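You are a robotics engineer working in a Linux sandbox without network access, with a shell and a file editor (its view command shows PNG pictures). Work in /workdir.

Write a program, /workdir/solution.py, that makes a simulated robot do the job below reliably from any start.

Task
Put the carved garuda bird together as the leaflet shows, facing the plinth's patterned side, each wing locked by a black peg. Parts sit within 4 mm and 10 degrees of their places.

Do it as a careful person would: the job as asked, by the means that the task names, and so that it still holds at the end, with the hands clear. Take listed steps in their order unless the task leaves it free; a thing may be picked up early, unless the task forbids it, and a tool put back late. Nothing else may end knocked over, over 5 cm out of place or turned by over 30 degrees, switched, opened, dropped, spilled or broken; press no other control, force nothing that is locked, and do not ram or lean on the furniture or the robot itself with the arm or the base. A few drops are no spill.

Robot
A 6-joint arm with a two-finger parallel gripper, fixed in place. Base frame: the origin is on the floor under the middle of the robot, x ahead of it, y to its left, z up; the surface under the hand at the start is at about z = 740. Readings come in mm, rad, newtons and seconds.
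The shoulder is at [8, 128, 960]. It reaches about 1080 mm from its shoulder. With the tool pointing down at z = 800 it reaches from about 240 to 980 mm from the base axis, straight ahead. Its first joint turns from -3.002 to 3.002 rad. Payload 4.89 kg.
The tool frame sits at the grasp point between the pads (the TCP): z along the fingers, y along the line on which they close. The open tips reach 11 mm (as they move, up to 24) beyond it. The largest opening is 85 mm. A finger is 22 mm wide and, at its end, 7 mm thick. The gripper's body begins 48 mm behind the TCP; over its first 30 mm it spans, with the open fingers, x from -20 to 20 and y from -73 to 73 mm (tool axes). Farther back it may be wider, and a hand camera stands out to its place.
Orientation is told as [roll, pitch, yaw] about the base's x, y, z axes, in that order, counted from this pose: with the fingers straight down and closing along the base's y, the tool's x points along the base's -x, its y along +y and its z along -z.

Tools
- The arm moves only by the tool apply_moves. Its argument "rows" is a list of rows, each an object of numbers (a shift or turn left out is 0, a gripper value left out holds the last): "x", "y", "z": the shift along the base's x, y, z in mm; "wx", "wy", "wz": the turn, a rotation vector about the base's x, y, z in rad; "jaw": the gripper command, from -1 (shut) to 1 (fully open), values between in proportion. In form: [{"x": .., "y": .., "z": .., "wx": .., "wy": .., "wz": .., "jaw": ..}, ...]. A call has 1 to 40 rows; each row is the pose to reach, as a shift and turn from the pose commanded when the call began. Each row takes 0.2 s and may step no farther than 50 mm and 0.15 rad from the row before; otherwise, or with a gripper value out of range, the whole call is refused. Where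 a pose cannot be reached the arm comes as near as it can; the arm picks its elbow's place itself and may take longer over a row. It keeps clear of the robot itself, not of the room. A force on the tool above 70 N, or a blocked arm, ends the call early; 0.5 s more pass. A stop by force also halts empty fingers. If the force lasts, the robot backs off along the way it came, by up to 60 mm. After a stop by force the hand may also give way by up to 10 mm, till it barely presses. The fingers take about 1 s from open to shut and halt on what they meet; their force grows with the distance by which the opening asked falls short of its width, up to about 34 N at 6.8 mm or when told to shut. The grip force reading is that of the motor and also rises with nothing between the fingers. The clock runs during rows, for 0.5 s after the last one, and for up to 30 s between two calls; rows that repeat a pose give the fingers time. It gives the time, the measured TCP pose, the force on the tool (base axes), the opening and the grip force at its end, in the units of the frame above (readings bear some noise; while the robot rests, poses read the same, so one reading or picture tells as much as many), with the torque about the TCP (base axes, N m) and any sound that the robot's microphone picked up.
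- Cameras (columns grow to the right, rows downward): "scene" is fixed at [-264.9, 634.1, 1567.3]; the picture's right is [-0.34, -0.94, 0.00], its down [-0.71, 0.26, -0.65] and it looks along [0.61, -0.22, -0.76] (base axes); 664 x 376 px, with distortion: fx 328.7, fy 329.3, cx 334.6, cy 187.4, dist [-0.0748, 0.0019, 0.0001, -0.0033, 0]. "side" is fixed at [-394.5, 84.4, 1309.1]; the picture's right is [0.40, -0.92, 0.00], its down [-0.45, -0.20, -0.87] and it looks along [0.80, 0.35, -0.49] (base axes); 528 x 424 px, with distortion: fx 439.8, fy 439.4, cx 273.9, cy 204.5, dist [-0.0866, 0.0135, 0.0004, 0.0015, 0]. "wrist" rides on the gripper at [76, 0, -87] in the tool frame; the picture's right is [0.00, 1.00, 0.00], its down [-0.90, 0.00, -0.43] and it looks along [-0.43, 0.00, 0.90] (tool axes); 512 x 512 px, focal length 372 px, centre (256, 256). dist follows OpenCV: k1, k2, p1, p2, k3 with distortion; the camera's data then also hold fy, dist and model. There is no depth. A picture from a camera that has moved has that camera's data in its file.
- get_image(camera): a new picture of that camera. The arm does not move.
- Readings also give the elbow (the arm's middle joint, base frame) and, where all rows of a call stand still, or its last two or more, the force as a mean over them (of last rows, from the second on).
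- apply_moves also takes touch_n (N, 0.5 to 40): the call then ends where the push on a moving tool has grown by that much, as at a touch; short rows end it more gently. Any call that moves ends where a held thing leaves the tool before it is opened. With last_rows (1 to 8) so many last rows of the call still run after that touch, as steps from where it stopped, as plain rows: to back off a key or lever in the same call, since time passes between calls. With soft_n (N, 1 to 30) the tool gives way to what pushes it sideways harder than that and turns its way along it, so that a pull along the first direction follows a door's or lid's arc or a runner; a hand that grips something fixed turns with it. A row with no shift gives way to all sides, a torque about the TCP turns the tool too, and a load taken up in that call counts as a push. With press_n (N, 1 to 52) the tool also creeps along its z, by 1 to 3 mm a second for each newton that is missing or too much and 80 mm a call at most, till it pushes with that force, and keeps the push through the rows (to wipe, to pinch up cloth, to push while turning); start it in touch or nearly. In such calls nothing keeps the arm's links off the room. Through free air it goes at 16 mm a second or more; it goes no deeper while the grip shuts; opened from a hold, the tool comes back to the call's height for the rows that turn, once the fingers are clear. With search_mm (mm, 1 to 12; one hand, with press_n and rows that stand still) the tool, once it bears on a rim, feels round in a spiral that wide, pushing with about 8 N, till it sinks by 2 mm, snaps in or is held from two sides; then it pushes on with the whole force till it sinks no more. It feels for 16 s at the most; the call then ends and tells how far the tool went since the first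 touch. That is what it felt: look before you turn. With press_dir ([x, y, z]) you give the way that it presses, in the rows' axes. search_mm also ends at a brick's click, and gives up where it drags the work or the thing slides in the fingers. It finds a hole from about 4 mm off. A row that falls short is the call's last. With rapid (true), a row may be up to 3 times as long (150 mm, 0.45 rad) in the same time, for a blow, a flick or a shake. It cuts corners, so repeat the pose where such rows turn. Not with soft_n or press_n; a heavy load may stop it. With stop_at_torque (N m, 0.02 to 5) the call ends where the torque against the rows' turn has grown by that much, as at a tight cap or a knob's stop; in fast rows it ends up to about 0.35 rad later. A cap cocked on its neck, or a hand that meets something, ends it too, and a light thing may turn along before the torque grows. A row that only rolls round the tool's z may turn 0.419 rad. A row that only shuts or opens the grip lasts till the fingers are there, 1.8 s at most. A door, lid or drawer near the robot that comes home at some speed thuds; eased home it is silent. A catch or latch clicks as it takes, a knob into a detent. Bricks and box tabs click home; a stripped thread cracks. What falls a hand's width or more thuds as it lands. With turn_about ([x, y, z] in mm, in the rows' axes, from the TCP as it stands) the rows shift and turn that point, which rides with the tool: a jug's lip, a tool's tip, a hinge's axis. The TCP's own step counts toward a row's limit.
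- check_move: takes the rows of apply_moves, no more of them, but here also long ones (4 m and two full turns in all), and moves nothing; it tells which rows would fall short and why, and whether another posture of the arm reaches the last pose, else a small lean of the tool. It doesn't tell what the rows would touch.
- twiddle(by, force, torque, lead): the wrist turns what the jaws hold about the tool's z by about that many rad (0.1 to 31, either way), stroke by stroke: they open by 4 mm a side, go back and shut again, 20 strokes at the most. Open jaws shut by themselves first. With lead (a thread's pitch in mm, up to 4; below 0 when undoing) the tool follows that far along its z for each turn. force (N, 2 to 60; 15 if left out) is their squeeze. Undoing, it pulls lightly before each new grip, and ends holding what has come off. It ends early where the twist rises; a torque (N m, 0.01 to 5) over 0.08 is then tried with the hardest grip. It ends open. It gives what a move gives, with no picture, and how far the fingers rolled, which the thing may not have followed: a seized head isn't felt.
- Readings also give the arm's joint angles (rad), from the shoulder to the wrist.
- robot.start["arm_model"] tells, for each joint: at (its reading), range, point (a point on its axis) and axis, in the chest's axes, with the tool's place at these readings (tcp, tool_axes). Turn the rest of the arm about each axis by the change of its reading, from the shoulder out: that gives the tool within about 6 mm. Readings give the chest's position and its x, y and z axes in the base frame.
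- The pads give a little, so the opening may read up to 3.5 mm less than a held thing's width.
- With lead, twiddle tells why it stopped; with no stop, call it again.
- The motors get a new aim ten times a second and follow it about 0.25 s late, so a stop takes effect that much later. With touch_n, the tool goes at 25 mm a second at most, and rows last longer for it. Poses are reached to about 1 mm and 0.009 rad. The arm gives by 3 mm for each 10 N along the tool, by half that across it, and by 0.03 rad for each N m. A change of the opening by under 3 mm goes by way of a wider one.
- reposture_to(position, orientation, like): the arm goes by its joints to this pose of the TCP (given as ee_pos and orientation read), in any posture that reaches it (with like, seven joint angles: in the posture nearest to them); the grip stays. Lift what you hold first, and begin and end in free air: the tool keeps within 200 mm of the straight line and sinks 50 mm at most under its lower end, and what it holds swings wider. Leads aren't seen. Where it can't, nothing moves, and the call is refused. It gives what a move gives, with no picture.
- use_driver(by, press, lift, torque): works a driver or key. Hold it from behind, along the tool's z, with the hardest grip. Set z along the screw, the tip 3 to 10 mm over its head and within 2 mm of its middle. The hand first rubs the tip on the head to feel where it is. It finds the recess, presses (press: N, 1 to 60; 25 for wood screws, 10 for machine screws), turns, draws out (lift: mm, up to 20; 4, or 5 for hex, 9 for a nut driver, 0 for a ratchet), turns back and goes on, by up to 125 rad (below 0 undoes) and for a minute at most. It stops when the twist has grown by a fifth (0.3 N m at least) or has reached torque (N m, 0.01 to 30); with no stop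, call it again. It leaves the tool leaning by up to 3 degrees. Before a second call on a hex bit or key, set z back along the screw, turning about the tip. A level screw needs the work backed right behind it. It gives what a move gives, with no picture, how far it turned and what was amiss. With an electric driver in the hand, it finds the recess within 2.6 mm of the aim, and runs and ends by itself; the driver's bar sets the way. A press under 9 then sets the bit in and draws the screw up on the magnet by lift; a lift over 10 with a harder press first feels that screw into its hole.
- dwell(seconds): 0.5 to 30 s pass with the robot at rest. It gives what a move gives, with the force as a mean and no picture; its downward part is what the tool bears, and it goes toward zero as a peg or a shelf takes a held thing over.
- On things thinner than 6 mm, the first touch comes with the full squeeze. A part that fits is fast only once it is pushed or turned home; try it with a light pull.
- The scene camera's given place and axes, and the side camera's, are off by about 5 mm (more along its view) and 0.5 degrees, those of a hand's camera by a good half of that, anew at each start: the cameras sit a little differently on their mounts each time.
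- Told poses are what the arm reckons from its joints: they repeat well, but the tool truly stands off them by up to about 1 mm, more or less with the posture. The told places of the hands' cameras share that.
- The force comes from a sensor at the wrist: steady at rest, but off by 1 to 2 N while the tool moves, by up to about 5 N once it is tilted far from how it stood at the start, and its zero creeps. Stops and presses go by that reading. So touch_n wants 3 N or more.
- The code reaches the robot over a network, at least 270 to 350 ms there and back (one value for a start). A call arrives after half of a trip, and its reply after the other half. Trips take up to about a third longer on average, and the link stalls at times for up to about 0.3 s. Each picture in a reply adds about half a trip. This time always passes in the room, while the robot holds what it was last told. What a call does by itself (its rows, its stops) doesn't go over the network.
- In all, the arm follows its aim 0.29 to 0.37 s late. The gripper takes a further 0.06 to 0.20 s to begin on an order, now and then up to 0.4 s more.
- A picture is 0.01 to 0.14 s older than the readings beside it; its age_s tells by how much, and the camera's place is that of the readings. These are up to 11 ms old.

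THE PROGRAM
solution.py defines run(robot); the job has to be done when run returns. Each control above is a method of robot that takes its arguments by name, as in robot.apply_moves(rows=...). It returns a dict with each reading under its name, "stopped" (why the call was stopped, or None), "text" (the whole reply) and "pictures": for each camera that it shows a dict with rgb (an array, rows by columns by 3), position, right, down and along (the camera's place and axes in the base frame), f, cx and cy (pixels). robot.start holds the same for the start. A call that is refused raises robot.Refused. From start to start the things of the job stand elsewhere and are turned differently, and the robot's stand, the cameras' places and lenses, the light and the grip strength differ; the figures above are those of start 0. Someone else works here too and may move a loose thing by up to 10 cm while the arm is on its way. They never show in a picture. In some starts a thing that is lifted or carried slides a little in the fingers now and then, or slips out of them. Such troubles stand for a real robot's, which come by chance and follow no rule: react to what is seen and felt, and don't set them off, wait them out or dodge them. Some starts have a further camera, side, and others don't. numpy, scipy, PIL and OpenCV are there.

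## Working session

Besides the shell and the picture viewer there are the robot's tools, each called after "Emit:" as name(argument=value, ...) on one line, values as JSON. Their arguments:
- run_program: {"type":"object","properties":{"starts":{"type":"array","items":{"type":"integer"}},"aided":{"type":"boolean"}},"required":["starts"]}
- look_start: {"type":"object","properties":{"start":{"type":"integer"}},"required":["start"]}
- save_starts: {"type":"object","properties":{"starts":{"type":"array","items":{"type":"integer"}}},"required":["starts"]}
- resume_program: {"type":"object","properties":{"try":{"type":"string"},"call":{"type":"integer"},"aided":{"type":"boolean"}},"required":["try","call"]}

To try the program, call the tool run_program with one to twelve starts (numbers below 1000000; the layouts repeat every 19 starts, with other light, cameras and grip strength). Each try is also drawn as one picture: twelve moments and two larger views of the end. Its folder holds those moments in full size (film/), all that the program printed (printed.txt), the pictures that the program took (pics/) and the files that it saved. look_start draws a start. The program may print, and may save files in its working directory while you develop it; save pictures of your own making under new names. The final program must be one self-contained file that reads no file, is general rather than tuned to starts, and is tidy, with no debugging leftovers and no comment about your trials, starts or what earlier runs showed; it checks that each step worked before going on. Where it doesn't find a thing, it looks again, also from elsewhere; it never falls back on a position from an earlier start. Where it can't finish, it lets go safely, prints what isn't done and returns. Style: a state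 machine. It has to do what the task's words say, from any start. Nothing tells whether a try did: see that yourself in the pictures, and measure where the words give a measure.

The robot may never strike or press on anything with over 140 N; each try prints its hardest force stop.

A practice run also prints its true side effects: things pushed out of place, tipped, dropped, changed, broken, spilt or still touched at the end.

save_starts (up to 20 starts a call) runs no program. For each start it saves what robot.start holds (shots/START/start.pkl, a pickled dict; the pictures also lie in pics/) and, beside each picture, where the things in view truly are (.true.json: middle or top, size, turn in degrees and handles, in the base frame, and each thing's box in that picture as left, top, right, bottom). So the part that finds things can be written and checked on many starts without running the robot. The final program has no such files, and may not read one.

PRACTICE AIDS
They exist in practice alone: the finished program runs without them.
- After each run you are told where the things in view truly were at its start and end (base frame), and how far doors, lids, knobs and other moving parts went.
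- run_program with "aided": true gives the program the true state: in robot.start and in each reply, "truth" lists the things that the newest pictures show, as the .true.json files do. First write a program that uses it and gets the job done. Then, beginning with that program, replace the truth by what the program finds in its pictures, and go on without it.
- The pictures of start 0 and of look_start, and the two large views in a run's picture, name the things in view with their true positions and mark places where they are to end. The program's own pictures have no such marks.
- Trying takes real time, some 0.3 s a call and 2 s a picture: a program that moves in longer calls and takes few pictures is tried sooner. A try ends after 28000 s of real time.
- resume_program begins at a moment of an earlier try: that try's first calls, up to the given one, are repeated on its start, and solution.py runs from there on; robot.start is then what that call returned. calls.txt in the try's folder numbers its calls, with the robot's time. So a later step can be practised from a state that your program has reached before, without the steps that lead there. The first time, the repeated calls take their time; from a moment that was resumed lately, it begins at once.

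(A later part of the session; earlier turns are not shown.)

```bash
cd /workdir && cat src/l_job.py
```

```text
# ----------------------------------------------------------------------------
# The job, as a state machine. Each state's method returns the next state.
# ----------------------------------------------------------------------------

State = enum.Enum('State', 'SURVEY CHOOSE SEARCH LOCATE APPROACH SHOVE PICK CARRY INSERT '
                           'PRESS SET_DOWN RELEASE CHECK RECOVER FINISH GIVE_UP DONE')
HOVER = 6.0
LEAST_MATCH = 0.2
MOST_SETBACKS = 16

# Where to aim in turn: aside and up for a wing, which binds if low but not if a little high;
# for the other parts, steps along and across the camera's line of sight, and twists.
WING_NUDGES = ((0, 1), (0, 3), (0, -1), (1, 1.5), (-1, 1.5), (0, 5), (0, -3))
NUDGES = ((0, 0, 0), (0, 0, 0), (1.3, 0, 0), (-1.3, 0, 0), (0, 0, 7), (0, 0, -7),
          (2.8, 0, 0), (-2.8, 0, 0), (0, 1.3, 0), (0, -1.3, 0))


class Job:
    def __init__(self, robot):
        self.arm = Arm(robot)
        self.scene = Scene(self.arm.tool)
        self.lookout = Lookout(self.arm, self.scene)
        self.part, self.places, self.plan, self.offset = None, [], None, None
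        self.fewest_undone, self.setbacks = len(PLACES), 0

    def step(self, state):
        if self.setbacks >= MOST_SETBACKS:
            state = State.GIVE_UP
        try:
            return getattr(self, state.name.lower())()
        except Mishap as mishap:
            print(f'{state.name}: {mishap}')
            if isinstance(mishap, Dropped):
                self.scene.lost.append(self.arm.let_go())
            self.setbacks += 1
            return State.RECOVER

    def undone(self):
        return [place for place in PLACES.values() if not self.scene.is_home(place)]

    def survey(self):
        """Find everything on the table, and measure the camera against the plinth."""
        scene, lookout = self.scene, self.lookout
        views = lookout.survey()
        scene.loose.clear()
        scene.discover(['plinth'], views)
        if not scene.bird:
            raise Mishap('the plinth is not to be seen')
        lookout.calibrate(views)
        scene.discover(FURNITURE + PARTS, views)
        plinth = scene.bird['plinth']
        close = lookout.views_of(plinth.centre, 250, (45, 85, 45, 65, 45), scene.things(plinth), apart=65)
        if lookout.calibrate(close, views) < GOOD_LIKENESS:
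            scene.bird.clear()
            raise Mishap('the plinth is not where it was')
        lookout.review(views + close)
        scene.discover(FURNITURE + PARTS, views + close)
        return State.CHOOSE

    def choose(self):
        """Take up the first step of the leaflet that is not done."""
        scene, undone = self.scene, self.undone()
        if len(undone) < self.fewest_undone:
            self.fewest_undone, self.setbacks = len(undone), 0
        if not undone:
            return State.FINISH
        self.plan, self.places = None, [place for place in undone if place.kind == undone[0].kind]
        for place in self.places:
            if place.name in scene.bird:
                self.setbacks += 1
                # A peg that stays far out stands on its wing's tenon.
                if place.kind == 'peg' and scene.gap(place) > 14 and self.setbacks % 2:
                    place = PLACES[place.name.replace('peg', 'wing')]
                self.part, self.places = scene.bird[place.name], [place]
                return State.APPROACH
        parts = [thing for thing in scene.loose if thing.kind == undone[0].kind]
        if scene.lost or not parts:
            return State.SEARCH
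        self.part = max(parts, key=lambda part: tilt_of(part.pose))
        return State.LOCATE

    def search(self):
        """Look where things were lost; failing that, everywhere, and behind the large things."""
        scene, kind = self.scene, self.places[0].kind
        if scene.lost and self.setbacks % 4 < 3:
            thing = scene.lost.pop()
            if thing.kind in scene.missing(FURNITURE + PARTS):
                self.lookout.search_near(thing.centre, (70, 50, 50))
            return State.CHOOSE
        scene.lost.clear()
        scene.discover(FURNITURE + PARTS, self.lookout.survey())
        for thing in scene.things():
            if thing.kind in FURNITURE and kind in scene.missing(PARTS):
                self.lookout.search_near(thing.centre, (35, 35, 35, 35))
        if not any(thing.kind == kind for thing in scene.loose):
            self.setbacks += 3
            raise Mishap(f'no {kind} is to be seen')
        return State.CHOOSE

    def locate(self):
        self.lookout.locate(self.part)
        return State.APPROACH

    def plans(self):
        """Plans for the part, straight to its place or by way of the table, the safest first."""
        scene, part = self.scene, self.part
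        goals = {place: same_poses(part.kind, scene.goal(place)) for place in self.places}
        if part in scene.loose:
            return routes(part, goals, scene.space(part), scene.free_spots(part))
        goals = {place: [nearest_same(part.kind, goals[place][0], part.pose)] for place in goals}
        return routes(part, goals, scene.space(part), [])

    def approach(self):
        """Choose a grasp, and bring the open hand up to it."""
        part = self.part
        for plan in self.plans():
            grasp = plan.grasp
            tool = grasp.on(part)
            load = [hand_at(np.eye(4), grasp.width), part.at(inverse(grasp.frame))]
            onward = self.scene.space(part).ways(shift(z=grasp.lift) @ tool,
                                                 plan.halt() @ grasp.frame, load, 30)
            if any(onward) and self.arm.travel(tool @ shift(z=-APPROACH), self.scene.space(), grasp.opening):
                self.plan = plan
                part.tried.append(grasp)
                return State.PICK
        if part not in self.scene.loose:
            raise Mishap(f'the {part.kind} is out of reach')
        return State.SHOVE

    def shove(self):
        """Push a part that cannot be gripped where it lies toward more room."""
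        arm, scene, part = self.arm, self.scene, self.part
        for start, end in itertools.islice(shoves(part, scene.space(part), scene.handiness), 40):
            if arm.travel(start @ shift(z=-APPROACH), scene.space(), 2):
                if arm.feel(start, 4, 6):
                    arm.feel(end, 3, 5)
                arm.feel(arm.aim @ shift(z=-APPROACH), 5, 10)
                part.pose = shift(*(end - start)[:3, 3] * 0.7) @ part.pose
                self.setbacks += 1
                return State.LOCATE
        raise Mishap(f'the {part.kind} is out of reach')

    def pick(self):
        """Make sure that the part is still there, grip it, and see how it sits in the fingers."""
        arm, scene, part, grasp = self.arm, self.scene, self.part, self.plan.grasp
        fitted, merit = best_fit([nudged(part, 0.7, 1)], scene.backdrops([arm.look()], part))
        if merit < SEATED_LIKENESS:
            raise Mishap(f'the {part.kind} has been moved')
        part.pose = fitted.pose
        tool = grasp.on(part)
        if not arm.feel(tool, 4, 6):
            if length((arm.tool - tool)[:3, 3]) > 3:
                raise Mishap(f'something is in the way to the {part.kind}')
            arm.go(shift(z=0.5) @ arm.aim)
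        arm.grip(0)
        if abs(arm.opening - grasp.width) > 4:
            arm.grip(grasp.opening)
            raise Mishap(f'the fingers missed the {part.kind}')
        scene.remove(part)
        part.pose = tool @ inverse(grasp.frame)
        self.lookout.note_held(part, grasp)
        self.offset = self.offsets()[0]
        return State.PRESS if self.plan.place and self.is_entered() else State.CARRY

    def tool_at(self, gap):
        """The tool's pose with which the held part is so far short of its place."""
        return self.plan.place.drawn_out(self.plan.goal, gap) @ self.offset @ inverse(self.arm.held.pose)

    def misfit(self):
        return self.plan.place.misfit(self.arm.tool @ self.arm.held.pose, self.plan.goal)

    def is_entered(self):
        gap, beside, angle = self.misfit()
        taper = 8 if self.part.kind == 'wing' else 5
        return -8 < gap < self.plan.place.depth - taper and beside < 7 and angle < 14 * DEG

    def carry(self):
        """Lift the part, and bring it before its place or over its spot on the table."""
        arm, plan = self.arm, self.plan
        arm.go(shift(z=plan.grasp.lift) @ arm.aim, 6)
        if not arm.travel(plan.halt() @ inverse(arm.held.pose), self.scene.space()):
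            raise Mishap(f'there is no way to carry the {self.part.kind}')
        return State.INSERT if plan.place else State.SET_DOWN

    def sight(self, touching=False):
        """Look at the held part and the bird, and put the goal right."""
        arm, plan = self.arm, self.plan
        view = arm.look(touching)
        if arm.held.track(self.scene.backdrops([view])[0], touching) < LEAST_MATCH and not touching:
            raise Mishap(f'the {self.part.kind} has slid too far in the fingers')
        anchors = ('plinth', plan.place.parent)
        if not any(in_sight(self.scene.bird[name], Canvas(view, []), 0.15) for name in anchors):
            return
        sways = np.outer((3, 6, 9), plan.goal[:3, :3] @ plan.place.way)
        merits = self.lookout.track_bird([view], [arm.held.at(view.tool @ arm.held.pose)],
                                         sways if touching and self.part.kind == 'wing' else ())
        if max(merits[name] for name in anchors) < SEATED_LIKENESS:
            raise Mishap('the bird is not where it was')
        plan.goal = nearest_same(self.part.kind, self.scene.goal(plan.place), plan.goal)

    def offsets(self):
        """The aims to try, in the goal's frame."""
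        if self.part.kind == 'wing':
            return [shift(0, aside, up) for aside, up in WING_NUDGES]
        along = -unit((inverse(self.plan.goal) @ self.arm.aim @ CAMERA_MOUNT)[:3, 3] * (1, 1, 0))
        return [upright(ahead * along + aside * np.cross(EZ, along), twist * DEG)
                for ahead, aside, twist in NUDGES if not twist or self.part.kind in TWISTING]

    def insert(self):
        """Line the part up by sight and push it in gently; if it meets the rim, aim anew."""
        arm, place = self.arm, self.plan.place
        # A wing goes half way at first: if it binds, the bird sways but the plinth stays put.
        end = place.depth / 2 if place.kind == 'wing' else self.plan.short - 2
        self.sight()
        hover = self.tool_at(place.depth + HOVER)
        for self.offset in self.offsets():
            arm.feel(hover, 4, 10)
            self.sight()
            hover, mouth = (self.tool_at(place.depth + out) for out in (HOVER, 3))
            arm.follow(line(arm.aim, mouth, 5) + line(mouth, self.tool_at(end), 2), touch=5)
            self.sight(touching=True)
            if self.is_entered():
                return State.PRESS
        raise Mishap(f'the {place.name} does not go in')

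    def press(self):
        """Push a part that has entered its place the rest of the way."""
        arm, plan = self.arm, self.plan
        if self.part.kind == 'wing':
            level = self.tool_at(self.misfit()[0])
            arm.follow(line(arm.aim, level, 2) + line(level, self.tool_at(-3), 2), touch=8)
            self.sight(touching=True)
            return State.RELEASE
        way = plan.goal[:3, :3] @ plan.place.way
        for force in (6, 9, 12):
            gap = self.misfit()[0] - plan.short
            if gap > force / 6 and self.is_entered():
                ahead = gap + force / 3 - (arm.aim - arm.tool)[:3, 3] @ way
                arm.feel(shift(*way * ahead) @ arm.aim, 1.5, force)
                self.sight(touching=True)
        return State.RELEASE

    def set_down(self):
        """Lower the part till it stands."""
        arm, plan = self.arm, self.plan
        arm.held.track(self.scene.backdrops([arm.look()])[0])
        tool = plan.goal @ inverse(arm.held.pose)
        if arm.feel(shift(z=16) @ tool, 3, 6):
            arm.feel(shift(z=-4) @ tool, 1.2, 3)
        return State.RELEASE

    def release(self):
        """Open the fingers and draw them back."""
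        arm, plan = self.arm, self.plan
        self.part.pose = arm.let_go().pose
        if plan.place:
            self.scene.add(plan.place, self.part)
        else:
            self.scene.loose.append(self.part)
            self.setbacks += 1
        arm.grip(plan.opening)
        arm.go(arm.aim @ shift(z=-APPROACH), 6)
        return State.CHECK if plan.place else State.LOCATE

    def check(self):
        """See whether the part sits in its place."""
        place, plinth = self.plan.place, self.scene.bird['plinth']
        target = apply(inverse(plinth.pose), self.scene.ideal(place.name)[:3, 3]) + (place.depth + 8) * EZ
        self.lookout.check_bird(np.minimum(target, 160), place.name)
        return State.CHOOSE

    def refuges(self):
        """Plans to put the held part back where it was, or to lay it down at a free spot."""
        part, grasp, space = self.part, self.plan.grasp, self.scene.space()
        goals = [on_table(part.kind, shift(*spot - part.centre) @ part.pose)
                 for spot in self.scene.free_spots(part)]
        return [Plan(grasp, part.pose, grasp.opening),
                *[Plan(grasp, goal, grasp.width + 10) for goal in goals
                  if above_table(goal @ grasp.frame, grasp.width) > 0
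                  and room_to_open(part.at(goal), grasp, space, (10,))]]

    def recover(self):
        """Get clear after a mishap; a part that is still held goes back to where it was."""
        arm, scene, plan = self.arm, self.scene, self.plan
        if arm.held:
            if plan.place and self.is_entered():
                return State.RELEASE
            if plan.place and self.misfit()[1] < 10:
                arm.go(self.tool_at(plan.place.depth + STAND_OFF), 6)
            refuges = self.refuges()
            self.plan = refuges[0 if plan.place else self.setbacks % len(refuges)]
            return State.CARRY
        if scene.table:
            arm.feel(scene.space().retreat(arm.aim), 5, 15)
        if not scene.bird:
            return State.SURVEY
        if plan and plan.place and length((arm.tool - plan.goal)[:2, 3]) < 200:
            if plan.place.name not in scene.bird:
                scene.add(plan.place, self.part.at(plan.place.drawn_out(plan.goal, 5)))
            return State.CHECK
        return State.CHOOSE

    def finish(self):
        """Check every part once more, and take the hand away."""
        self.lookout.check_bird((0, 0, 140))
        if self.undone():
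            self.setbacks += 1
            return State.CHOOSE
        self.arm.travel(shift(z=80) @ self.arm.aim, self.scene.space())
        print('The bird is put together.')
        return State.DONE

    def give_up(self):
        """Lay down what is held, get clear, and say what is left."""
        arm, scene = self.arm, self.scene
        try:
            if arm.held:
                spot = scene.free_spots(self.part)[0]
                arm.travel(shift(*(spot - arm.aim[:3, 3])[:2]) @ arm.aim, scene.space())
                arm.feel(shift(z=TABLE_Z - arm.aim[2, 3]) @ arm.aim, 3, 5)
            arm.held = None
            arm.grip(min(WIDE_OPEN, arm.opening + 20))
            arm.feel(shift(z=80) @ arm.aim, 5, 15)
        except Mishap as mishap:
            print(f'GIVE_UP: {mishap}')
        print('Not done:', ', '.join(place.name for place in self.undone()) or 'the last check')
        return State.DONE


def run(robot):
    job, state = Job(robot), State.SURVEY
    while state is not State.DONE:
        state = job.step(state)
```

```bash
cd /workdir && cat src/f_finding.py
```

```text
# ----------------------------------------------------------------------------
# Finding things: a coarse search by colours, then a close fit to edges.
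# ----------------------------------------------------------------------------

SURE_LIKENESS = 0.75
GOOD_LIKENESS = 0.65
LEAST_LIKENESS = 0.55
SEATED_LIKENESS = 0.45
GONE_LIKENESS = 0.3


class Guess:
    """A thing's expected pose, and how far it may be off in the axes of some frame."""

    def __init__(self, thing, mm=10.0, degrees=20.0, frame=None):
        self.thing = thing
        self.frame = shift(*thing.centre) if frame is None else frame
        self.spread = np.r_[np.broadcast_to(mm, 3), np.broadcast_to(degrees, 3) * DEG]
        self.axes = np.kron(np.eye(2), self.frame[:3, :3])

    def moved(self, change):
        motion = shift(*change[:3]) @ turn(change[3:])
        return self.thing.at(self.frame @ motion @ inverse(self.frame) @ self.thing.pose)


def standing(thing, mm=10.0, degrees=20.0):
    """The guess that a thing stands upright, on the table or in its holder."""
    frame = upright(thing.centre, yaw_of(thing.pose)) @ shift(*-thing.shape.centre)
    frame[2, 3] = TABLE_Z + HEIGHT_IN_HOLDER.get(thing.kind, 0)
    return Guess(thing.at(frame), (mm, mm, 0.1), (0.05, 0.05, degrees), frame)


def evidence(outline, reach):
    """An outline's offsets and weights. Its errors go together, so a long one counts no more."""
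    offsets, sure = outline.measure(reach)
    return offsets, sure * 25 / (25 + sure.sum())


def robust_step(rates, offsets, sure, scale, change, spread):
    """The step that brings edges onto the picture's, heeding neither strays nor wild moves."""
    step = np.zeros(len(change))
    for _ in range(5):
        weights = sure / (1 + ((offsets - rates @ step) / scale) ** 2)
        matrix = rates.T @ (rates * weights[:, None]) + np.diag(spread ** -2.0)
        step = np.linalg.solve(matrix, rates.T @ (weights * offsets) - change / spread ** 2)
    return step


def fit(guess, backdrops, reaches=(7, 5, 3, 2)):
    """The thing, moved from the guess till its outline lies on the pictures' edges."""
    change = np.zeros(6)
    for reach in reaches:
        outlines = [Outline(guess.moved(change), backdrop) for backdrop in backdrops]
        pivot = apply(guess.frame, change[:3])
        rates = np.vstack([outline.rates(pivot) for outline in outlines]) @ guess.axes
        offsets, sure = np.hstack([evidence(outline, reach) for outline in outlines])
        change += robust_step(rates, offsets, sure, reach / 3, change, guess.spread)
    return guess.moved(change)


def likeness(thing, backdrops):
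    """From 0 to 1, how well the pictures show both the thing's colours and its edges."""
    points, normals, colours, _ = thing.shape.skin(1500)
    points, normals = apply(thing.pose, points), normals @ thing.pose[:3, :3].T
    suits, found = [], []
    for backdrop in backdrops:
        view = backdrop.view
        index, seen = backdrop.plus(thing).shows(view.local(points), 2.0)
        seen &= (unit(view.eye - points) * normals).sum(1) > 0.3
        suits.extend(view.suits(index, colours)[seen])
        outline = Outline(thing, backdrop)
        offsets, sure = outline.measure(3, plain=1.0)
        telling = (outline.inside != outline.outside) | (thing.kind == 'peg')
        found.extend((sure / (1 + (offsets / 2) ** 2))[telling])
    return np.sqrt(sum(suits) / (len(suits) + 5) * sum(found) / (len(found) + 3))


def best_fit(guesses, backdrops, enough=1.0):
    """The best of the fits from some guesses and its likeness, or the first that is good enough."""
    best, most = None, -1.0
    for guess in guesses:
        thing = fit(guess, backdrops)
        merit = likeness(thing, backdrops)
        if merit > most:
            best, most = thing, merit
        if most > enough:
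            break
    return best, most


def gains(shape, rotations, centres, backdrops, count):
    """For many poses of a shape: the area, in square mm, that it explains in the pictures."""
    points, normals, colours, area = shape.skin(count)
    points, normals = (points - shape.centre).astype(np.float32), normals.astype(np.float32)
    total = np.zeros(len(centres))
    for backdrop in backdrops:
        view = backdrop.view
        turns = (np.swapaxes(rotations, 1, 2) @ view.pose[:3, :3]).astype(np.float32)
        middles = view.local(centres).astype(np.float32)
        index, seen = backdrop.shows(points @ turns + middles[:, None])
        facing = np.maximum(-np.einsum('nij,nj->ni', turns, unit(middles)) @ normals.T, 0)
        total += (backdrop.surplus(index, colours) * seen * facing).sum(1)
    return total * area


def likely_spots(shape, backdrops, spots, count):
    """The few of these spots where the pictures show most of a shape's colours unexplained."""
    colours = shape.skin(1500)[2]
    total, seen_in = np.zeros(len(spots)), np.full(len(spots), 0.7)
    for backdrop in backdrops:
        view = backdrop.view
        index, seen = backdrop.shows(view.local(spots))
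        if not seen.any():
            continue
        size = int(0.8 * shape.radius * view.focal / np.median(view.local(spots[seen])[:, 2]))
        for colour in set(colours) - {HOLE, PATTERN, WHITE}:
            spare = ramp(backdrop.surplus(np.arange(len(view.maps)), colour), 0.4, 0.9)
            spare = cv2.blur(cv2.blur(spare.reshape(view.height, -1), (size, size)), (size, size))
            total += np.sqrt(np.mean(colours == colour) * np.abs(spare.take(index))) * seen
        seen_in += seen
    merit, chosen = total / seen_in, []
    while len(chosen) < count and merit.max() > 0.03:
        chosen.append(spots[merit.argmax()])
        merit[np.linalg.norm((spots - chosen[-1])[:, :2], axis=1) < 0.8 * shape.radius] = 0
    return chosen


@functools.cache
def trial_rotations(level):
    """Rotations spread over all ways to lie, or over all ways to stand level."""
    ups = [EZ] if level else [up for up in itertools.product((-1, 0, 1), repeat=3) if any(up)]
    return np.array([(turn(yaw * DEG * EZ) @ turn(turn_onto(unit(up), EZ)))[:3, :3]
                     for up in ups for yaw in range(0, 360, 15)])


def climb(kind, rotations, centres, backdrops, sizes, count):
    """Better many poses at once by ever smaller random steps; gives them best first."""
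    shape, random, tries = SHAPES[kind], np.random.default_rng(0), 16
    free = np.array([1, 1, 0, 0, 0, 1]) if kind in FURNITURE else np.ones(6)
    for size in sizes:
        steps = random.normal(size=(len(centres), tries, 6)) * size * free
        steps *= random.random(steps.shape) < 0.6
        steps[:, 0] = 0
        steps = steps.reshape(-1, 6)
        rotations = Rotation.from_rotvec(steps[:, 3:]).as_matrix() @ np.repeat(rotations, tries, 0)
        centres = np.repeat(centres, tries, 0) + steps[:, :3] * shape.radius / 2
        lowest = (rotations[:, 2] @ (shape.vertices - shape.centre).T).min(1)
        centres[:, 2] = np.maximum(centres[:, 2], TABLE_Z - 1 - lowest)
        merit = gains(shape, rotations, centres, backdrops, count)
        best = merit.reshape(-1, tries).argmax(1) + np.arange(0, len(merit), tries)
        best = best[np.argsort(-merit[best])]
        rotations, centres = rotations[best], centres[best]
    return rotations, centres


def rough_poses(kind, backdrops, spot):
    """A few things of a kind near a spot, in the poses that suit the pictures' colours best."""
    shape = SHAPES[kind]
    rotations = trial_rotations(kind in FURNITURE)
    centres = np.tile(spot, (len(rotations), 1))
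    best = np.argsort(-gains(shape, rotations, centres, backdrops, 150))[:48]
    rotations, centres = climb(kind, rotations[best], centres[best], backdrops, [0.25] * 5, 150)
    rotations, centres = climb(kind, rotations[:12], centres[:12], backdrops,
                               np.geomspace(0.2, 0.02, 12), 400)
    return [Thing(kind, pose(rotation, centre) @ shift(*-shape.centre))
            for rotation, centre in zip(rotations, centres)]


def gain_of(thing, backdrops):
    return gains(thing.shape, thing.pose[None, :3, :3], thing.centre[None], backdrops, 1500)[0]


HALF_TURNS = [np.pi * axis for axis in (EX, EY, EZ)]
LOOK_ALIKE_TURNS = {'plinth': [np.pi * EZ], 'leg holder': [np.pi * EZ],
                    'wing holder': [np.pi * EZ], 'body': HALF_TURNS,
                    'leg': [angle * DEG * EZ for angle in (-25, 25)],
                    'neck': [angle * DEG * EZ for angle in (18, 36, 54, 72)],
                    'crest': [angle * DEG * EY for angle in (-80, -40, 40, 80)],
                    'head': [angle * DEG * EY for angle in (-30, 30, 180)]}
LOOK_ALIKE_SHIFTS = {'leaflet': (-50, -25, 25, 50)}


def settle(thing, backdrops):
    """Fit a thing freely; if it then stands upright, fit it as standing."""
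    if thing.kind in FURNITURE:
        return fit(standing(thing), backdrops, (12, 7, 5, 3))
    thing = fit(Guess(thing), backdrops)
    guess = standing(thing)
    if tilt_of(thing.pose) < 6 * DEG and length(guess.thing.centre - thing.centre) < 2.5:
        thing = fit(guess, backdrops, (3, 2))
    return thing


def lying_pegs(peg):
    """A peg laid every way round its head: on wood, only its head stands out by colour."""
    head = apply(peg.pose, PEG_HEAD)
    return [peg.at(upright(head, yaw * DEG) @ turn(90 * DEG * EX) @ shift(*-PEG_HEAD))
            for yaw in range(0, 360, 10)]


def best_look_alike(thing, backdrops):
    """Of a pose and those that are easily taken for it, the one that fits best."""
    motions = [np.eye(4), *[shift(x) for x in LOOK_ALIKE_SHIFTS.get(thing.kind, ())],
               *[turn(vector, thing.shape.centre) for vector in LOOK_ALIKE_TURNS.get(thing.kind, ())]]
    fits = [settle(thing.at(thing.pose @ motion), backdrops) for motion in motions]
    if thing.kind == 'peg' and likeness(fits[0], backdrops) < SURE_LIKENESS:
        fits += [settle(peg, backdrops) for peg in lying_pegs(fits[0])]
    return max(fits, key=lambda other: likeness(other, backdrops))


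def showing(backdrops, point, count=4):
    """The backdrops whose views have a point nearest to their middles."""
    inside = [backdrop for backdrop in backdrops if backdrop.view.index(backdrop.view.project(point))]
    return sorted(inside, key=lambda backdrop: -unit(backdrop.view.local(point))[2])[:count]


def best_of(kind, candidates, backdrops, hints=()):
    """Of some roughly placed things, the one that explains most once it is fitted; or None."""
    rough, enough = [], 0.04 * SHAPES[kind].radius ** 2
    for thing in (*hints, *candidates):
        near = showing(backdrops, thing.centre)
        if near:
            gain = gain_of(thing, near) / (len(near) + 0.5)
            rough.append((max(gain, enough * (thing in hints)), thing, near))
    best, most = None, enough * LEAST_LIKENESS ** 3
    for gain, thing, near in sorted(rough, key=lambda entry: -entry[0]):
        if gain > most:
            thing = best_look_alike(thing, near)
            merit = likeness(thing, near)
            if merit > (0.4 if kind in FURNITURE else LEAST_LIKENESS) and gain * merit ** 3 > most:
                best, most = thing, gain * merit ** 3
    return best


def search(kind, backdrops, places, hints=()):
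    """A thing of a kind, over one of these places or like one of the hints; or None."""
    def roughly_at(some):
        return [rough_poses(kind, showing(backdrops, spot), spot)[0] for spot in some]

    shape = SHAPES[kind]
    heights = [shape.centre[2]] if kind in FURNITURE else np.arange(5, 30 + shape.radius, 10)
    spots = likely_spots(shape, backdrops, np.vstack([places + z * EZ for z in heights]), 10)
    return (best_of(kind, roughly_at(spots[:4]), backdrops, hints)
            or best_of(kind, roughly_at(spots[4:]), backdrops))


# ----------------------------------------------------------------------------
# Following a part that may slide in the fingers.
# ----------------------------------------------------------------------------

# A slide: mm down, across and between the pads; degrees about their normal; twist; roll.
SLIDE_SPREAD = np.array([6, 6, 2, 10, 10, 10])
FINE_SLIDES = np.array(list(itertools.product((0, -1, 1), repeat=6))) * (0.4, 0.4, 0.3, 0.8, 3, 2)
FLAT_SLIDES = np.array(list(itertools.product(np.arange(-1.8, 13, 0.6), np.arange(-4, 4.1, 0.8), [0],
                                              np.arange(-24, 24.1, 1.2), [0], [0])))
SKEW_SLIDES = np.array(list(itertools.product([0], [0], (-0.8, 0, 0.8), [0],
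                                              range(-18, 19, 3), range(-18, 19, 3))))


class SlideSearch:
    """Finds the slide that brings some edges of a held part onto those of a picture."""

    def __init__(self, held, edges, view, grain):
        self.held, self.view, self.grain = held, view, grain
        self.camera = inverse(view.pose) @ view.tool
        down, axis = -unit((held.up + view.tool[2, :3]) * (1, 0, 1)), held.pose[:3, 2]
        self.ways = np.array([down, np.cross(EY, down), EY])
        self.spins = np.array([axis, np.cross(EY, axis)]) * DEG
        self.swing = 0.1 + abs(held.up @ self.ways[1])
        self.free = np.array([1, 1, 1, 1, held.kind in TWISTING, held.kind in ROLLING])
        self.points = (apply(held.pose, edges[:, :3]) - held.pinch).astype(np.float32)
        self.wanted = (edges[:, 3:] / np.linalg.norm(edges[:, 3:], axis=1).sum()).astype(np.float32)

    def motions(self, slides):
        turns = (Rotation.from_rotvec(slides[:, 3:4] * DEG * EY)
                 * Rotation.from_rotvec(slides[:, 4:] @ self.spins))
        return turns.as_matrix(), self.held.pinch + slides[:, :3] @ self.ways

    def pose_after(self, slide):
        (rotation,), (position,) = self.motions(slide[None])
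        return pose(rotation, position) @ shift(*-self.held.pinch) @ self.held.pose

    def merits(self, slides):
        rotations, positions = self.motions(slides)
        turns = (np.swapaxes(rotations, 1, 2) @ self.camera[:3, :3].T).astype(np.float32)
        local = self.points @ turns + apply(self.camera, positions)[:, None].astype(np.float32)
        found = cv2.remap(self.grain, self.view.pixels(local).astype(np.float32), None, cv2.INTER_LINEAR)
        oddness = (np.linalg.norm(slides / SLIDE_SPREAD, axis=1)
                   + (slides[:, 1] / (0.5 + self.swing * np.abs(slides[:, 0]))) ** 2)
        if self.held.kind == 'peg':
            # A change of light makes the thin peg look smaller or larger, as one of distance does.
            distance = length(apply(self.camera, self.points[::20].mean(0) + self.held.pinch))
            oddness += 2 * np.abs(np.linalg.norm(local[:, ::20].mean(1), axis=1) - distance)
        return found.reshape(len(slides), -1) @ self.wanted.ravel() - 0.02 * oddness

    def best_among(self, slides):
        slides = np.unique(np.array(slides) * self.free, axis=0)
        batches = np.array_split(slides, 1 + len(slides) // 200)
        return slides[np.concatenate([self.merits(batch) for batch in batches]).argmax()]

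    def best(self):
        """The part's pose after the best slide, and how well the edges match then."""
        flat = FLAT_SLIDES[np.abs(FLAT_SLIDES[:, 1]) < 0.7 + self.swing * np.abs(FLAT_SLIDES[:, 0])]
        orders = [(flat, SKEW_SLIDES, flat), (SKEW_SLIDES, flat, SKEW_SLIDES)]
        found = []
        for sweeps in orders if self.held.kind in TWISTING else [(flat,)]:
            best = np.zeros(6)
            for steps in sweeps:
                best = self.best_among(best * ~steps.any(0) + steps)
            for size in (1, 1, 0.5, 0.5, 0.25, 0.25):
                best = self.best_among(best + FINE_SLIDES * size)
            found.append(best)
        best = self.best_among(found)
        return self.pose_after(best), self.merits(best[None])[0]


class HeldPart(Thing):
    """A part in the tool's frame, followed by its edges: rows of a point on it and the grain there."""

    def __init__(self, part, point, backdrop):
        view = backdrop.view
        super().__init__(part.kind, inverse(view.tool) @ part.pose)
        self.pinch, self.up = apply(self.pose, point), view.tool[2, :3]
        self.first_edges = np.vstack([self.edges_seen(backdrop), self.edges_known(backdrop)])
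        self.last_edges, self.grains = None, []

    def edges_seen(self, backdrop):
        """The clearest edges that a picture shows on the part."""
        view = backdrop.view
        depth, grain = backdrop.plus(self.at(view.tool @ self.pose)).depth, view.grain()
        depth[depth >= backdrop.depth] = 1e4
        depth = np.where(depth < 1e4, depth, cv2.erode(depth, None))
        clearness = np.linalg.norm(grain, axis=-1) * (depth < 1e4)
        rows, columns = np.nonzero(clearness > 0.4)
        best = np.argsort((0.7 * grain[..., 0] - clearness)[rows, columns])[:900]
        rows, columns = rows[best], columns[best]
        rays = np.c_[(np.c_[columns, rows] - view.middle) / view.focal, np.ones(len(rows))]
        points = apply(inverse(view.tool @ self.pose) @ view.pose, rays * depth[rows, columns, None])
        return np.c_[points, grain[rows, columns]]

    def edges_known(self, backdrop):
        """The shape's own outline, which stands in for what a holder hides."""
        view = backdrop.view
        outline = Outline(self.at(view.tool @ self.pose), Canvas(view, []), 2.0)
        x, y = outline.normals.T
        weights = np.where(backdrop.shows(view.local(outline.points), 1.0)[1], 1.5, 6.0)
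        return np.c_[apply(inverse(view.tool @ self.pose), outline.points),
                     (x * x - y * y) * weights, 2 * x * y * weights]

    def match(self, edges, backdrop, grain):
        """The pose that suits those of some edges that are in sight, and how well."""
        view = backdrop.view
        edges = edges[backdrop.shows(view.local(apply(view.tool @ self.pose, edges[:, :3])), 1.0)[1]]
        # Edges that run along the fingers tell little of a slide.
        edges[:, 3:] *= 0.65 - 0.35 * unit(edges[:, 3:])[:, :1]
        return SlideSearch(self, edges, view, grain).best() if len(edges) >= 30 else (self.pose, 0.0)

    def track(self, backdrop, touching=False):
        """Find how the part has slid since it was last seen; gives how well it matches then."""
        view, edges = backdrop.view, self.first_edges
        if self.last_edges is not None:
            moved, match = self.match(self.last_edges, backdrop, view.grain())
            if np.abs(apply(moved - self.pose, self.shape.vertices)).max() > 0.8:
                edges, self.grains = np.vstack([edges, self.last_edges]), []
            elif touching:
                return match
        # While the part sits still, its edges add up from picture to picture; others do not.
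        self.grains.append(view.grain())
        self.pose, match = self.match(edges, backdrop, np.mean(self.grains, axis=0))
        self.up, self.last_edges = view.tool[2, :3], self.edges_seen(backdrop)
        return match
```

```bash
cd /workdir && cat src/i_arm.py src/j_scene.py src/k_lookout.py
```

```text
# ----------------------------------------------------------------------------
# Driving the arm.
# ----------------------------------------------------------------------------

class Mishap(Exception):
    """A step went otherwise than planned."""


class Dropped(Mishap):
    """The held part has left the fingers."""


class Arm:
    """Moves the tool through poses in the base frame, and takes pictures."""

    def __init__(self, robot):
        self.robot, self.reading = robot, robot.start
        self.mount, self.bias = CAMERA_MOUNT, np.zeros(6)
        self.held, self.casts = None, []
        self.aim = self.tool

    @property
    def tool(self):
        """The measured pose, made to agree with the camera's."""
        axes = pose(Rotation.from_euler('xyz', self.reading['orientation']).as_matrix())
        return shift(*self.reading['ee_pos'] + self.bias[:3]) @ turn(self.bias[3:]) @ axes @ DOWN

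    @property
    def opening(self):
        return float(np.clip(self.reading['width'], 0, WIDE_OPEN))

    @property
    def load(self):
        """The hand and what it holds, in the tool's frame."""
        return [hand_at(np.eye(4), self.opening)] + ([self.held] if self.held else [])

    def let_go(self):
        """Count the held part as held no more; gives it where the hand has it."""
        part, self.held = self.held.at(self.tool @ self.held.pose), None
        return part

    def look(self, touching=False):
        picture = self.robot.get_image(camera='wrist')['pictures']['wrist']
        self.casts.append(colour_cast(picture['rgb']))
        view = View(picture, self.opening, self.mount, np.median(self.casts, axis=0))
        self.bias += 0.2 * np.r_[(view.tool - self.tool)[:3, 3], turn_between(self.tool, view.tool)]
        if not touching:
            self.aim = blend(self.aim, view.tool, 0.6)
        return view

    def rows(self, poses, opening=None):
        """The rows for some poses; a turn goes on past half a circle rather than jump back."""
        jaw = {} if opening is None else {'jaw': float(2 * opening / WIDE_OPEN - 1)}
        rows, turned = [], np.zeros(3)
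        for frame in poses:
            short = turn_between(self.aim, frame)
            turned = short if length(short - turned) < np.pi else short - 2 * np.pi * unit(short)
            numbers = np.r_[(frame - self.aim)[:3, 3], turned].tolist()
            rows.append(dict(zip(('x', 'y', 'z', 'wx', 'wy', 'wz'), numbers), **jaw))
        return rows

    def can_follow(self, poses):
        picks = np.unique(np.linspace(0, len(poses) - 1, 40).round().astype(int))
        try:
            reply = self.robot.check_move(rows=self.rows([poses[k] for k in picks]))
        except self.robot.Refused:
            return False
        return 'would fall short' not in reply

    def send(self, poses, opening=None, touch=None):
        """Have the robot go through up to 40 poses; gives why it stopped early, if it did."""
        limits = {} if touch is None else {'touch_n': touch}
        try:
            self.reading = self.robot.apply_moves(rows=self.rows(poses, opening), **limits)
        except self.robot.Refused as refusal:
            raise Mishap(f'a move was refused: {refusal}') from refusal
        stopped = self.reading['stopped']
        self.aim = self.tool if stopped or 'out of reach' in self.reading['text'] else poses[-1]
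        if self.held and ('left the tool' in (stopped or '') or self.opening < 2):
            raise Dropped(f'the {self.held.kind} slipped out of the fingers')
        return stopped

    def follow(self, poses, touch=None):
        """Go through the poses; False if a touch of so many newtons ended that early."""
        for first in range(0, len(poses), 40):
            batch = poses[first:first + 40]
            stopped = self.send(batch, touch=touch)
            if (stopped or length((self.tool - batch[-1])[:3, 3]) > 3
                    or length(turn_between(self.tool, batch[-1])) > 0.03):
                if touch:
                    return False
                raise Mishap(stopped or 'the arm fell short of its aim')
        return True

    def eased(self, poses):
        """The poses with a short last step, which lets the arm end just on its aim."""
        before = ([self.aim] + poses)[-2]
        distance = length((poses[-1] - before)[:3, 3])
        share = 1 - 3 / distance if distance > 6 else 0.5
        return poses[:-1] + [blend(before, poses[-1], share), poses[-1]]

    def go(self, end, step=12.0):
        self.follow(self.eased(line(self.aim, end, step) or [end]))

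    def feel(self, end, step, force):
        """Go straight toward a pose; False if something was in the way."""
        return self.follow(line(self.aim, end, step), touch=force)

    def travel(self, end, space, opening=None):
        """Go to a pose by a clear way, to arrive with this opening; False if there is no way."""
        wider = 0.0 if opening is None else opening - self.opening
        load = [hand_at(np.eye(4), opening)] if wider < -1 else self.load
        for way in space.ways(self.aim, end, load, 30 if self.held else 45):
            if self.held:
                way = space.lowered(self.aim, way, load, 36)
            if self.can_follow(way):
                if wider < -1:
                    self.grip(opening)
                self.follow(self.eased(way))
                if wider > 1:
                    self.grip(opening)
                return True
        return False

    def grip(self, opening):
        """Move the fingers, after easing off any push by the arm."""
        if length((self.tool - self.aim)[:3, 3]) > 1.5:
            self.follow([self.tool], touch=20)
        self.send([self.aim], opening)


# ----------------------------------------------------------------------------
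# What is known of the table and the things on it.
# ----------------------------------------------------------------------------

class TableMap:
    """Which cells of the table's plane have been seen, and which of them are table."""

    CELL = 10.0

    def __init__(self):
        steps = np.arange(-1200, 1201, self.CELL)
        self.cells = np.stack(np.meshgrid(BASE[0] + steps, BASE[1] + steps, [TABLE_Z]), -1)[:, :, 0]
        self.radius = np.linalg.norm((self.cells - BASE)[..., :2], axis=-1)
        self.seen, self.blue = np.zeros((2, *self.radius.shape))

    def add(self, view):
        """Enter a view; gives the mask of the cells that it shows."""
        index, seen = Canvas(view, []).shows(view.local(self.cells))
        seen &= np.linalg.norm(self.cells - view.eye, axis=-1) < 700
        self.seen += seen
        self.blue += seen * (view.suits(index, BLUE) > 0.7)
        return seen

    def top(self):
        """The mask of the table's top, as far as it is known."""
        blue = ndimage.binary_opening((self.blue > 0.3 * self.seen) & (self.radius > 170), iterations=2)
        labels, count = ndimage.label(ndimage.binary_dilation(blue, iterations=3))
        if not count:
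            raise Mishap('the table is not in view')
        blue &= labels == np.bincount(labels[blue]).argmax()
        corners = cv2.convexHull(cv2.findNonZero(blue.astype(np.uint8)))
        return cv2.fillConvexPoly(np.zeros(blue.shape, np.uint8), corners, 1) > 0

    def table(self):
        cells = self.cells[self.top()]
        return Thing('table', np.eye(4), Shape([Solid(np.vstack([cells, cells - 20 * EZ]), BLUE)]))

    def wanted_spots(self, seen_lately, here):
        """Spots from above which much more of the table would be seen, the best first."""
        top = self.top()
        beyond = ndimage.binary_dilation(top, iterations=15) & (self.seen == 0)
        wanted = (top * ramp(seen_lately, 2.4, 0) + beyond) * (self.radius < 1050)
        merit = ndimage.uniform_filter(wanted, 48)[::6, ::6].ravel()
        spots = self.cells[::6, ::6].reshape(-1, 3)
        order = np.argsort(-merit / (1500 + np.linalg.norm(spots - here, axis=1)))
        return spots[order[(merit[order] > 0.08) & (self.radius[::6, ::6].ravel()[order] > 420)]]


class Scene:
    """The table, the loose things on it, and the bird as far as it is built."""

    def __init__(self, start):
        self.table, self.own_place = None, np.vstack([ring(480, 0, *BASE[:2]), ring(170, 0, *start[:2, 3])])
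        self.loose, self.lost = [], []
        self.bird = {}

    def things(self, *but):
        return [thing for thing in (*self.bird.values(), *self.loose) if thing not in but]

    def open_floor(self):
        """The corners of the table and of the robot's own place; walls may stand anywhere beyond."""
        return np.vstack([self.table.vertices, self.own_place])

    def space(self, *but):
        return Space(self.open_floor(), self.things(*but))

    def backdrops(self, views, *but, also=()):
        return [Canvas(view, [self.table, *self.things(*but), *also]) for view in views]

    def places(self, around=None, reach=150.0, spacing=6.0):
        """A grid of points on the table, all of it or around a point."""
        top = self.table.shape.solids[0]
        axes = [np.arange(top.low[k], top.high[k], spacing) for k in (0, 1)]
        points = np.stack(np.meshgrid(*axes, [TABLE_Z - 10]), -1).reshape(-1, 3)
        if around is not None:
            points = points[np.linalg.norm((points - around)[:, :2], axis=1) < reach]
        return points[top.distance(points) < 0] + 10 * EZ

    def handiness(self, part, spots):
        """How good some spots are for a part: in easy reach, and with room all round."""
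        spots, edges = spots[:, :2], ConvexHull(self.table.vertices[:, :2]).equations
        others = np.vstack([thing.cloud for thing in self.things(part)])
        room = KDTree(others[others[:, 2] > TABLE_Z + 5, :2]).query(spots)[0]
        high = KDTree(others[others[:, 2] > min(TABLE_Z + 70, others[:, 2].max() - 1), :2]).query(spots)[0]
        margin = -(spots @ edges[:, :2].T + edges[:, 2]).max(1)
        stretch = np.abs(np.linalg.norm(spots - BASE[:2], axis=1) - EASY_REACH)
        return (np.minimum(np.minimum(room, 2 * margin - 60), part.shape.radius + 70)
                + np.minimum(high, 150) / 3 - stretch / 8 - np.maximum(stretch - 220, 0))

    def free_spots(self, part, count=3):
        """Handy spots at which to set a part down."""
        spots = self.places(spacing=20.0)[:, :2]
        merit = self.handiness(part, spots) - np.linalg.norm(spots - part.centre[:2], axis=1) / 40
        chosen = []
        for _ in range(count):
            chosen.append(np.r_[spots[merit.argmax()], TABLE_Z])
            merit[np.linalg.norm(spots - chosen[-1][:2], axis=1) < 120] = -np.inf
        return chosen

    def missing(self, kinds):
        known = collections.Counter(thing.kind for thing in self.things())
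        return list((collections.Counter(kinds) - known).elements())

    def in_slots(self, kind, *but):
        """Parts of a kind as they would stand in those slots of the holders that seem empty."""
        parts = [Thing(kind, holder.pose @ upright((x, y, HEIGHT_IN_HOLDER[kind]), yaw))
                 for holder in self.loose for name, x, y, yaw in SLOTS.get(holder.kind, ()) if name == kind]
        return [part for part in parts
                if all(length(part.centre - other.centre) > 20 for other in self.things(*but))]

    def discover(self, kinds, views, around=None, reach=150.0):
        """Search the views for those of some things that are not yet known."""
        backdrops, places = self.backdrops(views), self.places(around, reach)
        perches = [thing.cloud[thing.cloud[:, 2] > thing.cloud[:, 2].max() - 3][::8]
                   for name, thing in self.bird.items() if name in ('plinth', 'body')]
        for kind in self.missing(kinds):
            thing = search(kind, backdrops, places if kind in FURNITURE else np.vstack([places, *perches]),
                           self.in_slots(kind))
            if thing:
                backdrops = [backdrop.plus(thing) for backdrop in backdrops]
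                if kind == 'plinth':
                    self.bird[kind] = thing
                else:
                    self.loose.append(thing)

    def add(self, place, thing):
        self.bird[place.name] = thing
        self.bird = {name: self.bird[name] for name in ('plinth', *PLACES) if name in self.bird}

    def remove(self, thing):
        self.loose = [other for other in self.loose if other is not thing]
        self.bird = {name: other for name, other in self.bird.items() if other is not thing}

    def lose(self, thing):
        self.remove(thing)
        self.lost.append(thing)

    def take_off(self, name):
        """Note that a part has come off the bird, with what sat on it."""
        self.lost.append(self.bird.pop(name))
        for place in PLACES.values():
            if place.parent == name and place.name in self.bird:
                self.take_off(place.name)

    def move(self, name, thing):
        """Note a new pose of a part of the bird; what sits on that part goes along."""
        motion = thing.pose @ inverse(self.bird[name].pose)
        self.bird[name] = thing
        for child, part in self.bird.items():
            if child in PLACES and PLACES[child].parent == name:
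                self.move(child, part.at(motion @ part.pose))

    def ideal(self, name):
        """Where a part sits if every joint is true."""
        if name == 'plinth':
            return self.bird[name].pose
        return self.ideal(PLACES[name].parent) @ PLACES[name].seat

    def seat(self, place, gap=0.0):
        return place.drawn_out(self.bird[place.parent].pose @ place.seat, gap)

    def goal(self, place):
        """Where a part is to go: into its parent as that stands, as true as the play allows."""
        seat = self.seat(place)
        error = turn_between(seat, self.ideal(place.name))
        error *= min(0.7, 1.5 * DEG / (length(error) + 1e-9))
        return turn(error, apply(place.drawn_out(seat, place.depth), place.tip)) @ seat

    def misfit(self, place, thing):
        return place.misfit(thing.pose, self.seat(place))

    def gap(self, place):
        return self.misfit(place, self.bird[place.name])[0]

    def is_home(self, place):
        if place.name not in self.bird:
            return False
        gap, beside, angle = self.misfit(place, self.bird[place.name])
        return gap < (2.0 if place.kind == 'wing' else 1.5) and beside < 3 and angle < 8 * DEG


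# ----------------------------------------------------------------------------
# Looking: the pictures that keep the scene true.
# ----------------------------------------------------------------------------

SURVEY_HEIGHT = TABLE_Z + 350

# How far each part may sit off its seat through the play in its joint, in mm and degrees.
PLAY = collections.defaultdict(lambda: ((0.25, 0.25, 0.2), (1.5, 1.5, 3)),
                               leg=((0.25, 0.25, 0.2), (0.5, 0.5, 3)),
                               body=((1.5, 1.5, 0.2), (0.5, 0.5, 2)),
                               wing=((0.7, 0.3, 0.3), (2, 2, 2)),
                               peg=((0.2, 0.2, 0.3), (0.7, 0.7, 0.1)))


def true_mount(plinth, backdrops):
    """Where the camera sits on the hand, judged by views of the plinth from all sides."""
    guess = Guess(plinth, (10, 10, 0.3), (0.1, 0.1, 5))
    spread = np.r_[guess.spread, 4, 4, 4, 0.01, 0.01, 0.01]
    change = np.zeros(12)
    for reach in (16, 10, 6, 4, 3, 2):
        thing, rates, measures = guess.moved(change[:6]), [], []
        for backdrop in backdrops(CAMERA_MOUNT @ shift(*change[6:9]) @ turn(change[9:])):
            view, outline = backdrop.view, Outline(thing, backdrop, 5.0)
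            rates.append(np.c_[outline.rates(thing.centre),
                               -outline.rates(view.eye) @ np.kron(np.eye(2), view.pose[:3, :3])])
            measures.append(evidence(outline, reach))
        change += robust_step(np.vstack(rates), *np.hstack(measures), reach / 3, change, spread)
    return CAMERA_MOUNT @ shift(*change[6:9]) @ turn(change[9:]), guess.moved(change[:6])


def hidden(point, eye, things):
    ray = point + unit(eye - point) * np.arange(9, length(eye - point), 2.0)[:, None]
    return any(thing.distance(ray, 1) < 0 for thing in things)


def in_sight(thing, backdrop, share=0.6):
    return backdrop.shows(backdrop.view.local(thing.cloud))[1].mean() > share


def nudged(thing, mm, degrees):
    """The guess that a thing rests as it did, but shifted and turned a little."""
    if thing.kind in FURNITURE:
        return standing(thing, mm, degrees)
    return Guess(thing, (mm, mm, mm / 8), (degrees / 8, degrees / 8, degrees))


def swayed(guess, shifts):
    """A guess, and the same shifted by each of some vectors."""
    mm, degrees = guess.spread[:3], guess.spread[3:] / DEG
    return [guess] + [Guess(guess.thing.at(shift(*vector) @ guess.thing.pose), mm, degrees,
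                            shift(*vector) @ guess.frame) for vector in shifts]


class Lookout:
    """Takes pictures with the hand's camera, and keeps the scene true to them."""

    def __init__(self, arm, scene):
        self.arm, self.scene = arm, scene
        self.chart = TableMap()

    def view_of(self, target, distance, elevation, space, screens=(), sides=(), apart=55):
        """A view of a point, from the nearest side that is well apart from some other sides."""
        options = []
        for azimuth, steeper, farther in itertools.product(np.arange(0, 360, 15) * DEG,
                                                           (0, 12, 25), (1, 1.3, 1.8)):
            tool = vantage(target, distance * farther, azimuth, (elevation + steeper) * DEG)
            if joints_for(tool) is not None:
                crowding = sum(max(0, apart - abs(wrap(azimuth - side)) / DEG) for side in sides)
                options.append((effort(self.arm.aim, tool) + steeper / 8 + 6 * farther + crowding / 6,
                                tool))
        clear = (tool for _, tool in sorted(options, key=lambda option: option[0])
                 if space.reaches(tool)
                 and space.passes([tool], [hand_at(np.eye(4), WIDE_OPEN)], 20, space.floor)
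                 and not hidden(target, apply(tool, CAMERA_MOUNT[:3, 3]), screens))
        for tool in itertools.islice(clear, 0, 16, 2):
            if self.arm.travel(tool, space, WIDE_OPEN):
                return self.arm.look()
        return None

    def views_of(self, target, distance, elevations, screens=(), shunned=(), apart=55):
        space, views = self.scene.space(), []
        for elevation in elevations:
            sides = [*shunned, *[np.arctan2(*view.pose[1::-1, 0]) - np.pi / 2 for view in views]]
            view = self.view_of(target, distance, elevation, space, screens, sides, apart)
            views += [view] if view else []
        if not views and not screens:
            raise Mishap('there is no room to look from')
        return views or self.views_of(target, distance, elevations, (), shunned, apart)

    def survey(self):
        """Views of the whole table from above everything that stands on it."""
        self.arm.follow(self.arm.eased(ascent(self.arm.aim, SURVEY_HEIGHT, 40)))
        views, view, seen = [], self.arm.look(), 0
        while view and len(views) < 20:
            views.append(view)
            seen = seen + self.chart.add(view)
            self.scene.table = self.chart.table()
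            space = Space(self.scene.open_floor(), [], SURVEY_HEIGHT - 65)
            spots = [spot for spot in self.chart.wanted_spots(seen, view.eye)
                     if all(unit(other.local(spot))[2] < 0.95 for other in views)]
            fresh = (self.view_of(spot, 450, 80, space) for spot in spots[:40:2])
            view = next(filter(None, fresh), None)
        return views

    def calibrate(self, views, others=()):
        """Measure the camera's place on the hand, and put the views right; gives the likeness."""
        def backdrops(mount):
            for view in (*views, *others):
                view.pose = view.tool @ mount
            return self.scene.backdrops(showing_plinth, plinth)

        plinth = self.scene.bird['plinth']
        showing_plinth = [view for view in views if view.index(view.project(plinth.centre))]
        self.arm.mount, fitted = true_mount(plinth, backdrops)
        corrected = backdrops(self.arm.mount)
        self.scene.bird['plinth'] = best_look_alike(fitted, corrected)
        return likeness(self.scene.bird['plinth'], corrected)

    def review(self, views, *but):
        """Fit the loose things that are in sight anew, and note those that have gone."""
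        scene = self.scene
        for thing in [thing for thing in scene.loose if thing not in but]:
            near = [view for view in views if view.index(view.project(thing.centre))
                    and length(view.eye - thing.centre) < 520]
            backdrops = [backdrop for backdrop in scene.backdrops(near[-4:], thing)
                         if in_sight(thing, backdrop)]
            if backdrops:
                fitted, merit = best_fit([nudged(thing, 4, 6)], backdrops)
                if merit > LEAST_LIKENESS:
                    thing.pose = fitted.pose
                elif merit < GONE_LIKENESS:
                    scene.lose(thing)

    def locate(self, part):
        """Measure a loose part from close by."""
        scene = self.scene
        views = self.views_of(part.centre, 140 + part.shape.radius, (38, 60, 38), scene.things(part))
        self.review(views, part)
        backdrops = scene.backdrops(views, part)
        hints = [hint for hint in scene.in_slots(part.kind, part) if length(hint.centre - part.centre) < 20]
        fits = [best_look_alike(thing, backdrops)
                for thing in (part, rough_poses(part.kind, backdrops, part.centre)[0], *hints)]
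        merits = [likeness(thing, backdrops) for thing in fits]
        if max(merits) < LEAST_LIKENESS:
            scene.lose(part)
            raise Mishap(f'the {part.kind} is not where it was')
        part.pose = fits[np.argmax(merits)].pose

    def search_near(self, point, elevations):
        """Look round a point of the table for whatever is missing."""
        views = self.views_of(np.r_[point[:2], TABLE_Z + 10], 330, elevations, apart=80)
        self.review(views)
        self.find_fitted(views)
        self.scene.discover(FURNITURE + PARTS, views, point, 260)

    def find_fitted(self, views):
        """See whether parts that are missing sit in their places after all."""
        scene = self.scene
        for name, place in PLACES.items():
            if name not in scene.bird and place.parent in scene.bird and place.kind in scene.missing(PARTS):
                seated, merit = self.find_seated(place, views)
                if merit > LEAST_LIKENESS:
                    scene.add(place, seated)

    def find_bird(self):
        """Find the plinth anew, with all that stands on it."""
        scene, centre = self.scene, self.scene.bird['plinth'].centre
        views = self.views_of(centre, 400, (75, 55, 55))
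        plinth = search('plinth', scene.backdrops(views, *scene.bird.values()), scene.places(centre))
        if not plinth:
            raise Mishap('the plinth is not to be seen')
        scene.move('plinth', plinth)

    def check_bird(self, target, fresh=None):
        """Measure how a freshly fitted part sits, and note which of the others have gone."""
        scene = self.scene
        for _ in range(2):
            frame = scene.bird['plinth'].pose
            screens = [thing for name, thing in scene.bird.items()
                       if thing.kind in ('wing', 'tail') and name != fresh]
            views = self.views_of(apply(frame, target), 200, (33, 42), screens,
                                  yaw_of(frame) + np.array([0, np.pi]))
            merits = self.track_bird(views)
            if merits['plinth'] > LEAST_LIKENESS:
                break
            self.find_bird()
        else:
            raise Mishap('the plinth is not where it was')
        for name, place in PLACES.items():
            thing = scene.bird.get(name)
            if not thing or (name != fresh and merits[name] > GONE_LIKENESS):
                continue
            if any(in_sight(thing, backdrop, 0.2) for backdrop in scene.backdrops(views, thing)):
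                scene.bird[name], merit = self.find_seated(place, views)
                if merit < SEATED_LIKENESS:
                    scene.take_off(name)
        self.review(views)

    def track_bird(self, views, also=(), sways=()):
        """Fit the plinth, then each part within the play of its joint; gives their likenesses."""
        scene, merits = self.scene, {}
        for name in scene.bird:
            thing = scene.bird[name]
            if name == 'plinth':
                guess = standing(thing, 3, 2)
            else:
                place = PLACES[name]
                seat = scene.seat(place, 0 if scene.is_home(place) else scene.gap(place))
                guess = Guess(thing.at(seat), *PLAY[thing.kind], seat)
            fitted, merits[name] = best_fit(swayed(guess, sways if name in ('plinth', 'body') else ()),
                                            scene.backdrops(views, thing, also=also))
            scene.move(name, fitted if merits[name] > GONE_LIKENESS else guess.thing)
        return merits

    def find_seated(self, place, views):
        """The part in a place, however far in it is, and its likeness."""
        mm, degrees = PLAY[place.kind]
        seats = [self.scene.seat(place, gap) for gap in np.arange(0, place.depth, 4)]
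        backdrops = self.scene.backdrops(views, self.scene.bird.get(place.name))
        seated, merit = best_fit([Guess(Thing(place.kind, seat), mm + 3 * np.abs(place.way),
                                        np.multiply(degrees, 2), seat) for seat in seats], backdrops)
        if SEATED_LIKENESS < merit < SURE_LIKENESS:
            # A part that only lies on its place can look much like one that is in it.
            for start in (seated, rough_poses(place.kind, backdrops, seated.centre)[0]):
                lying = best_look_alike(start, backdrops)
                if (self.scene.misfit(place, lying)[2] > 15 * DEG
                        and likeness(lying, backdrops) > merit + 0.08):
                    return lying, 0.0
        return seated, merit

    def note_held(self, part, grasp):
        """See how a part sits in the fingers that have just shut on it."""
        backdrops = self.scene.backdrops([self.arm.look(touching=True)])
        pinch = pose(backdrops[0].view.tool[:3, :3], apply(part.pose, grasp.point))
        part = fit(Guess(part, (0.5, 0.7, 0.1), (0.3, 0.1, 2), pinch), backdrops)
        self.arm.held = HeldPart(part, grasp.point, backdrops[0])
```

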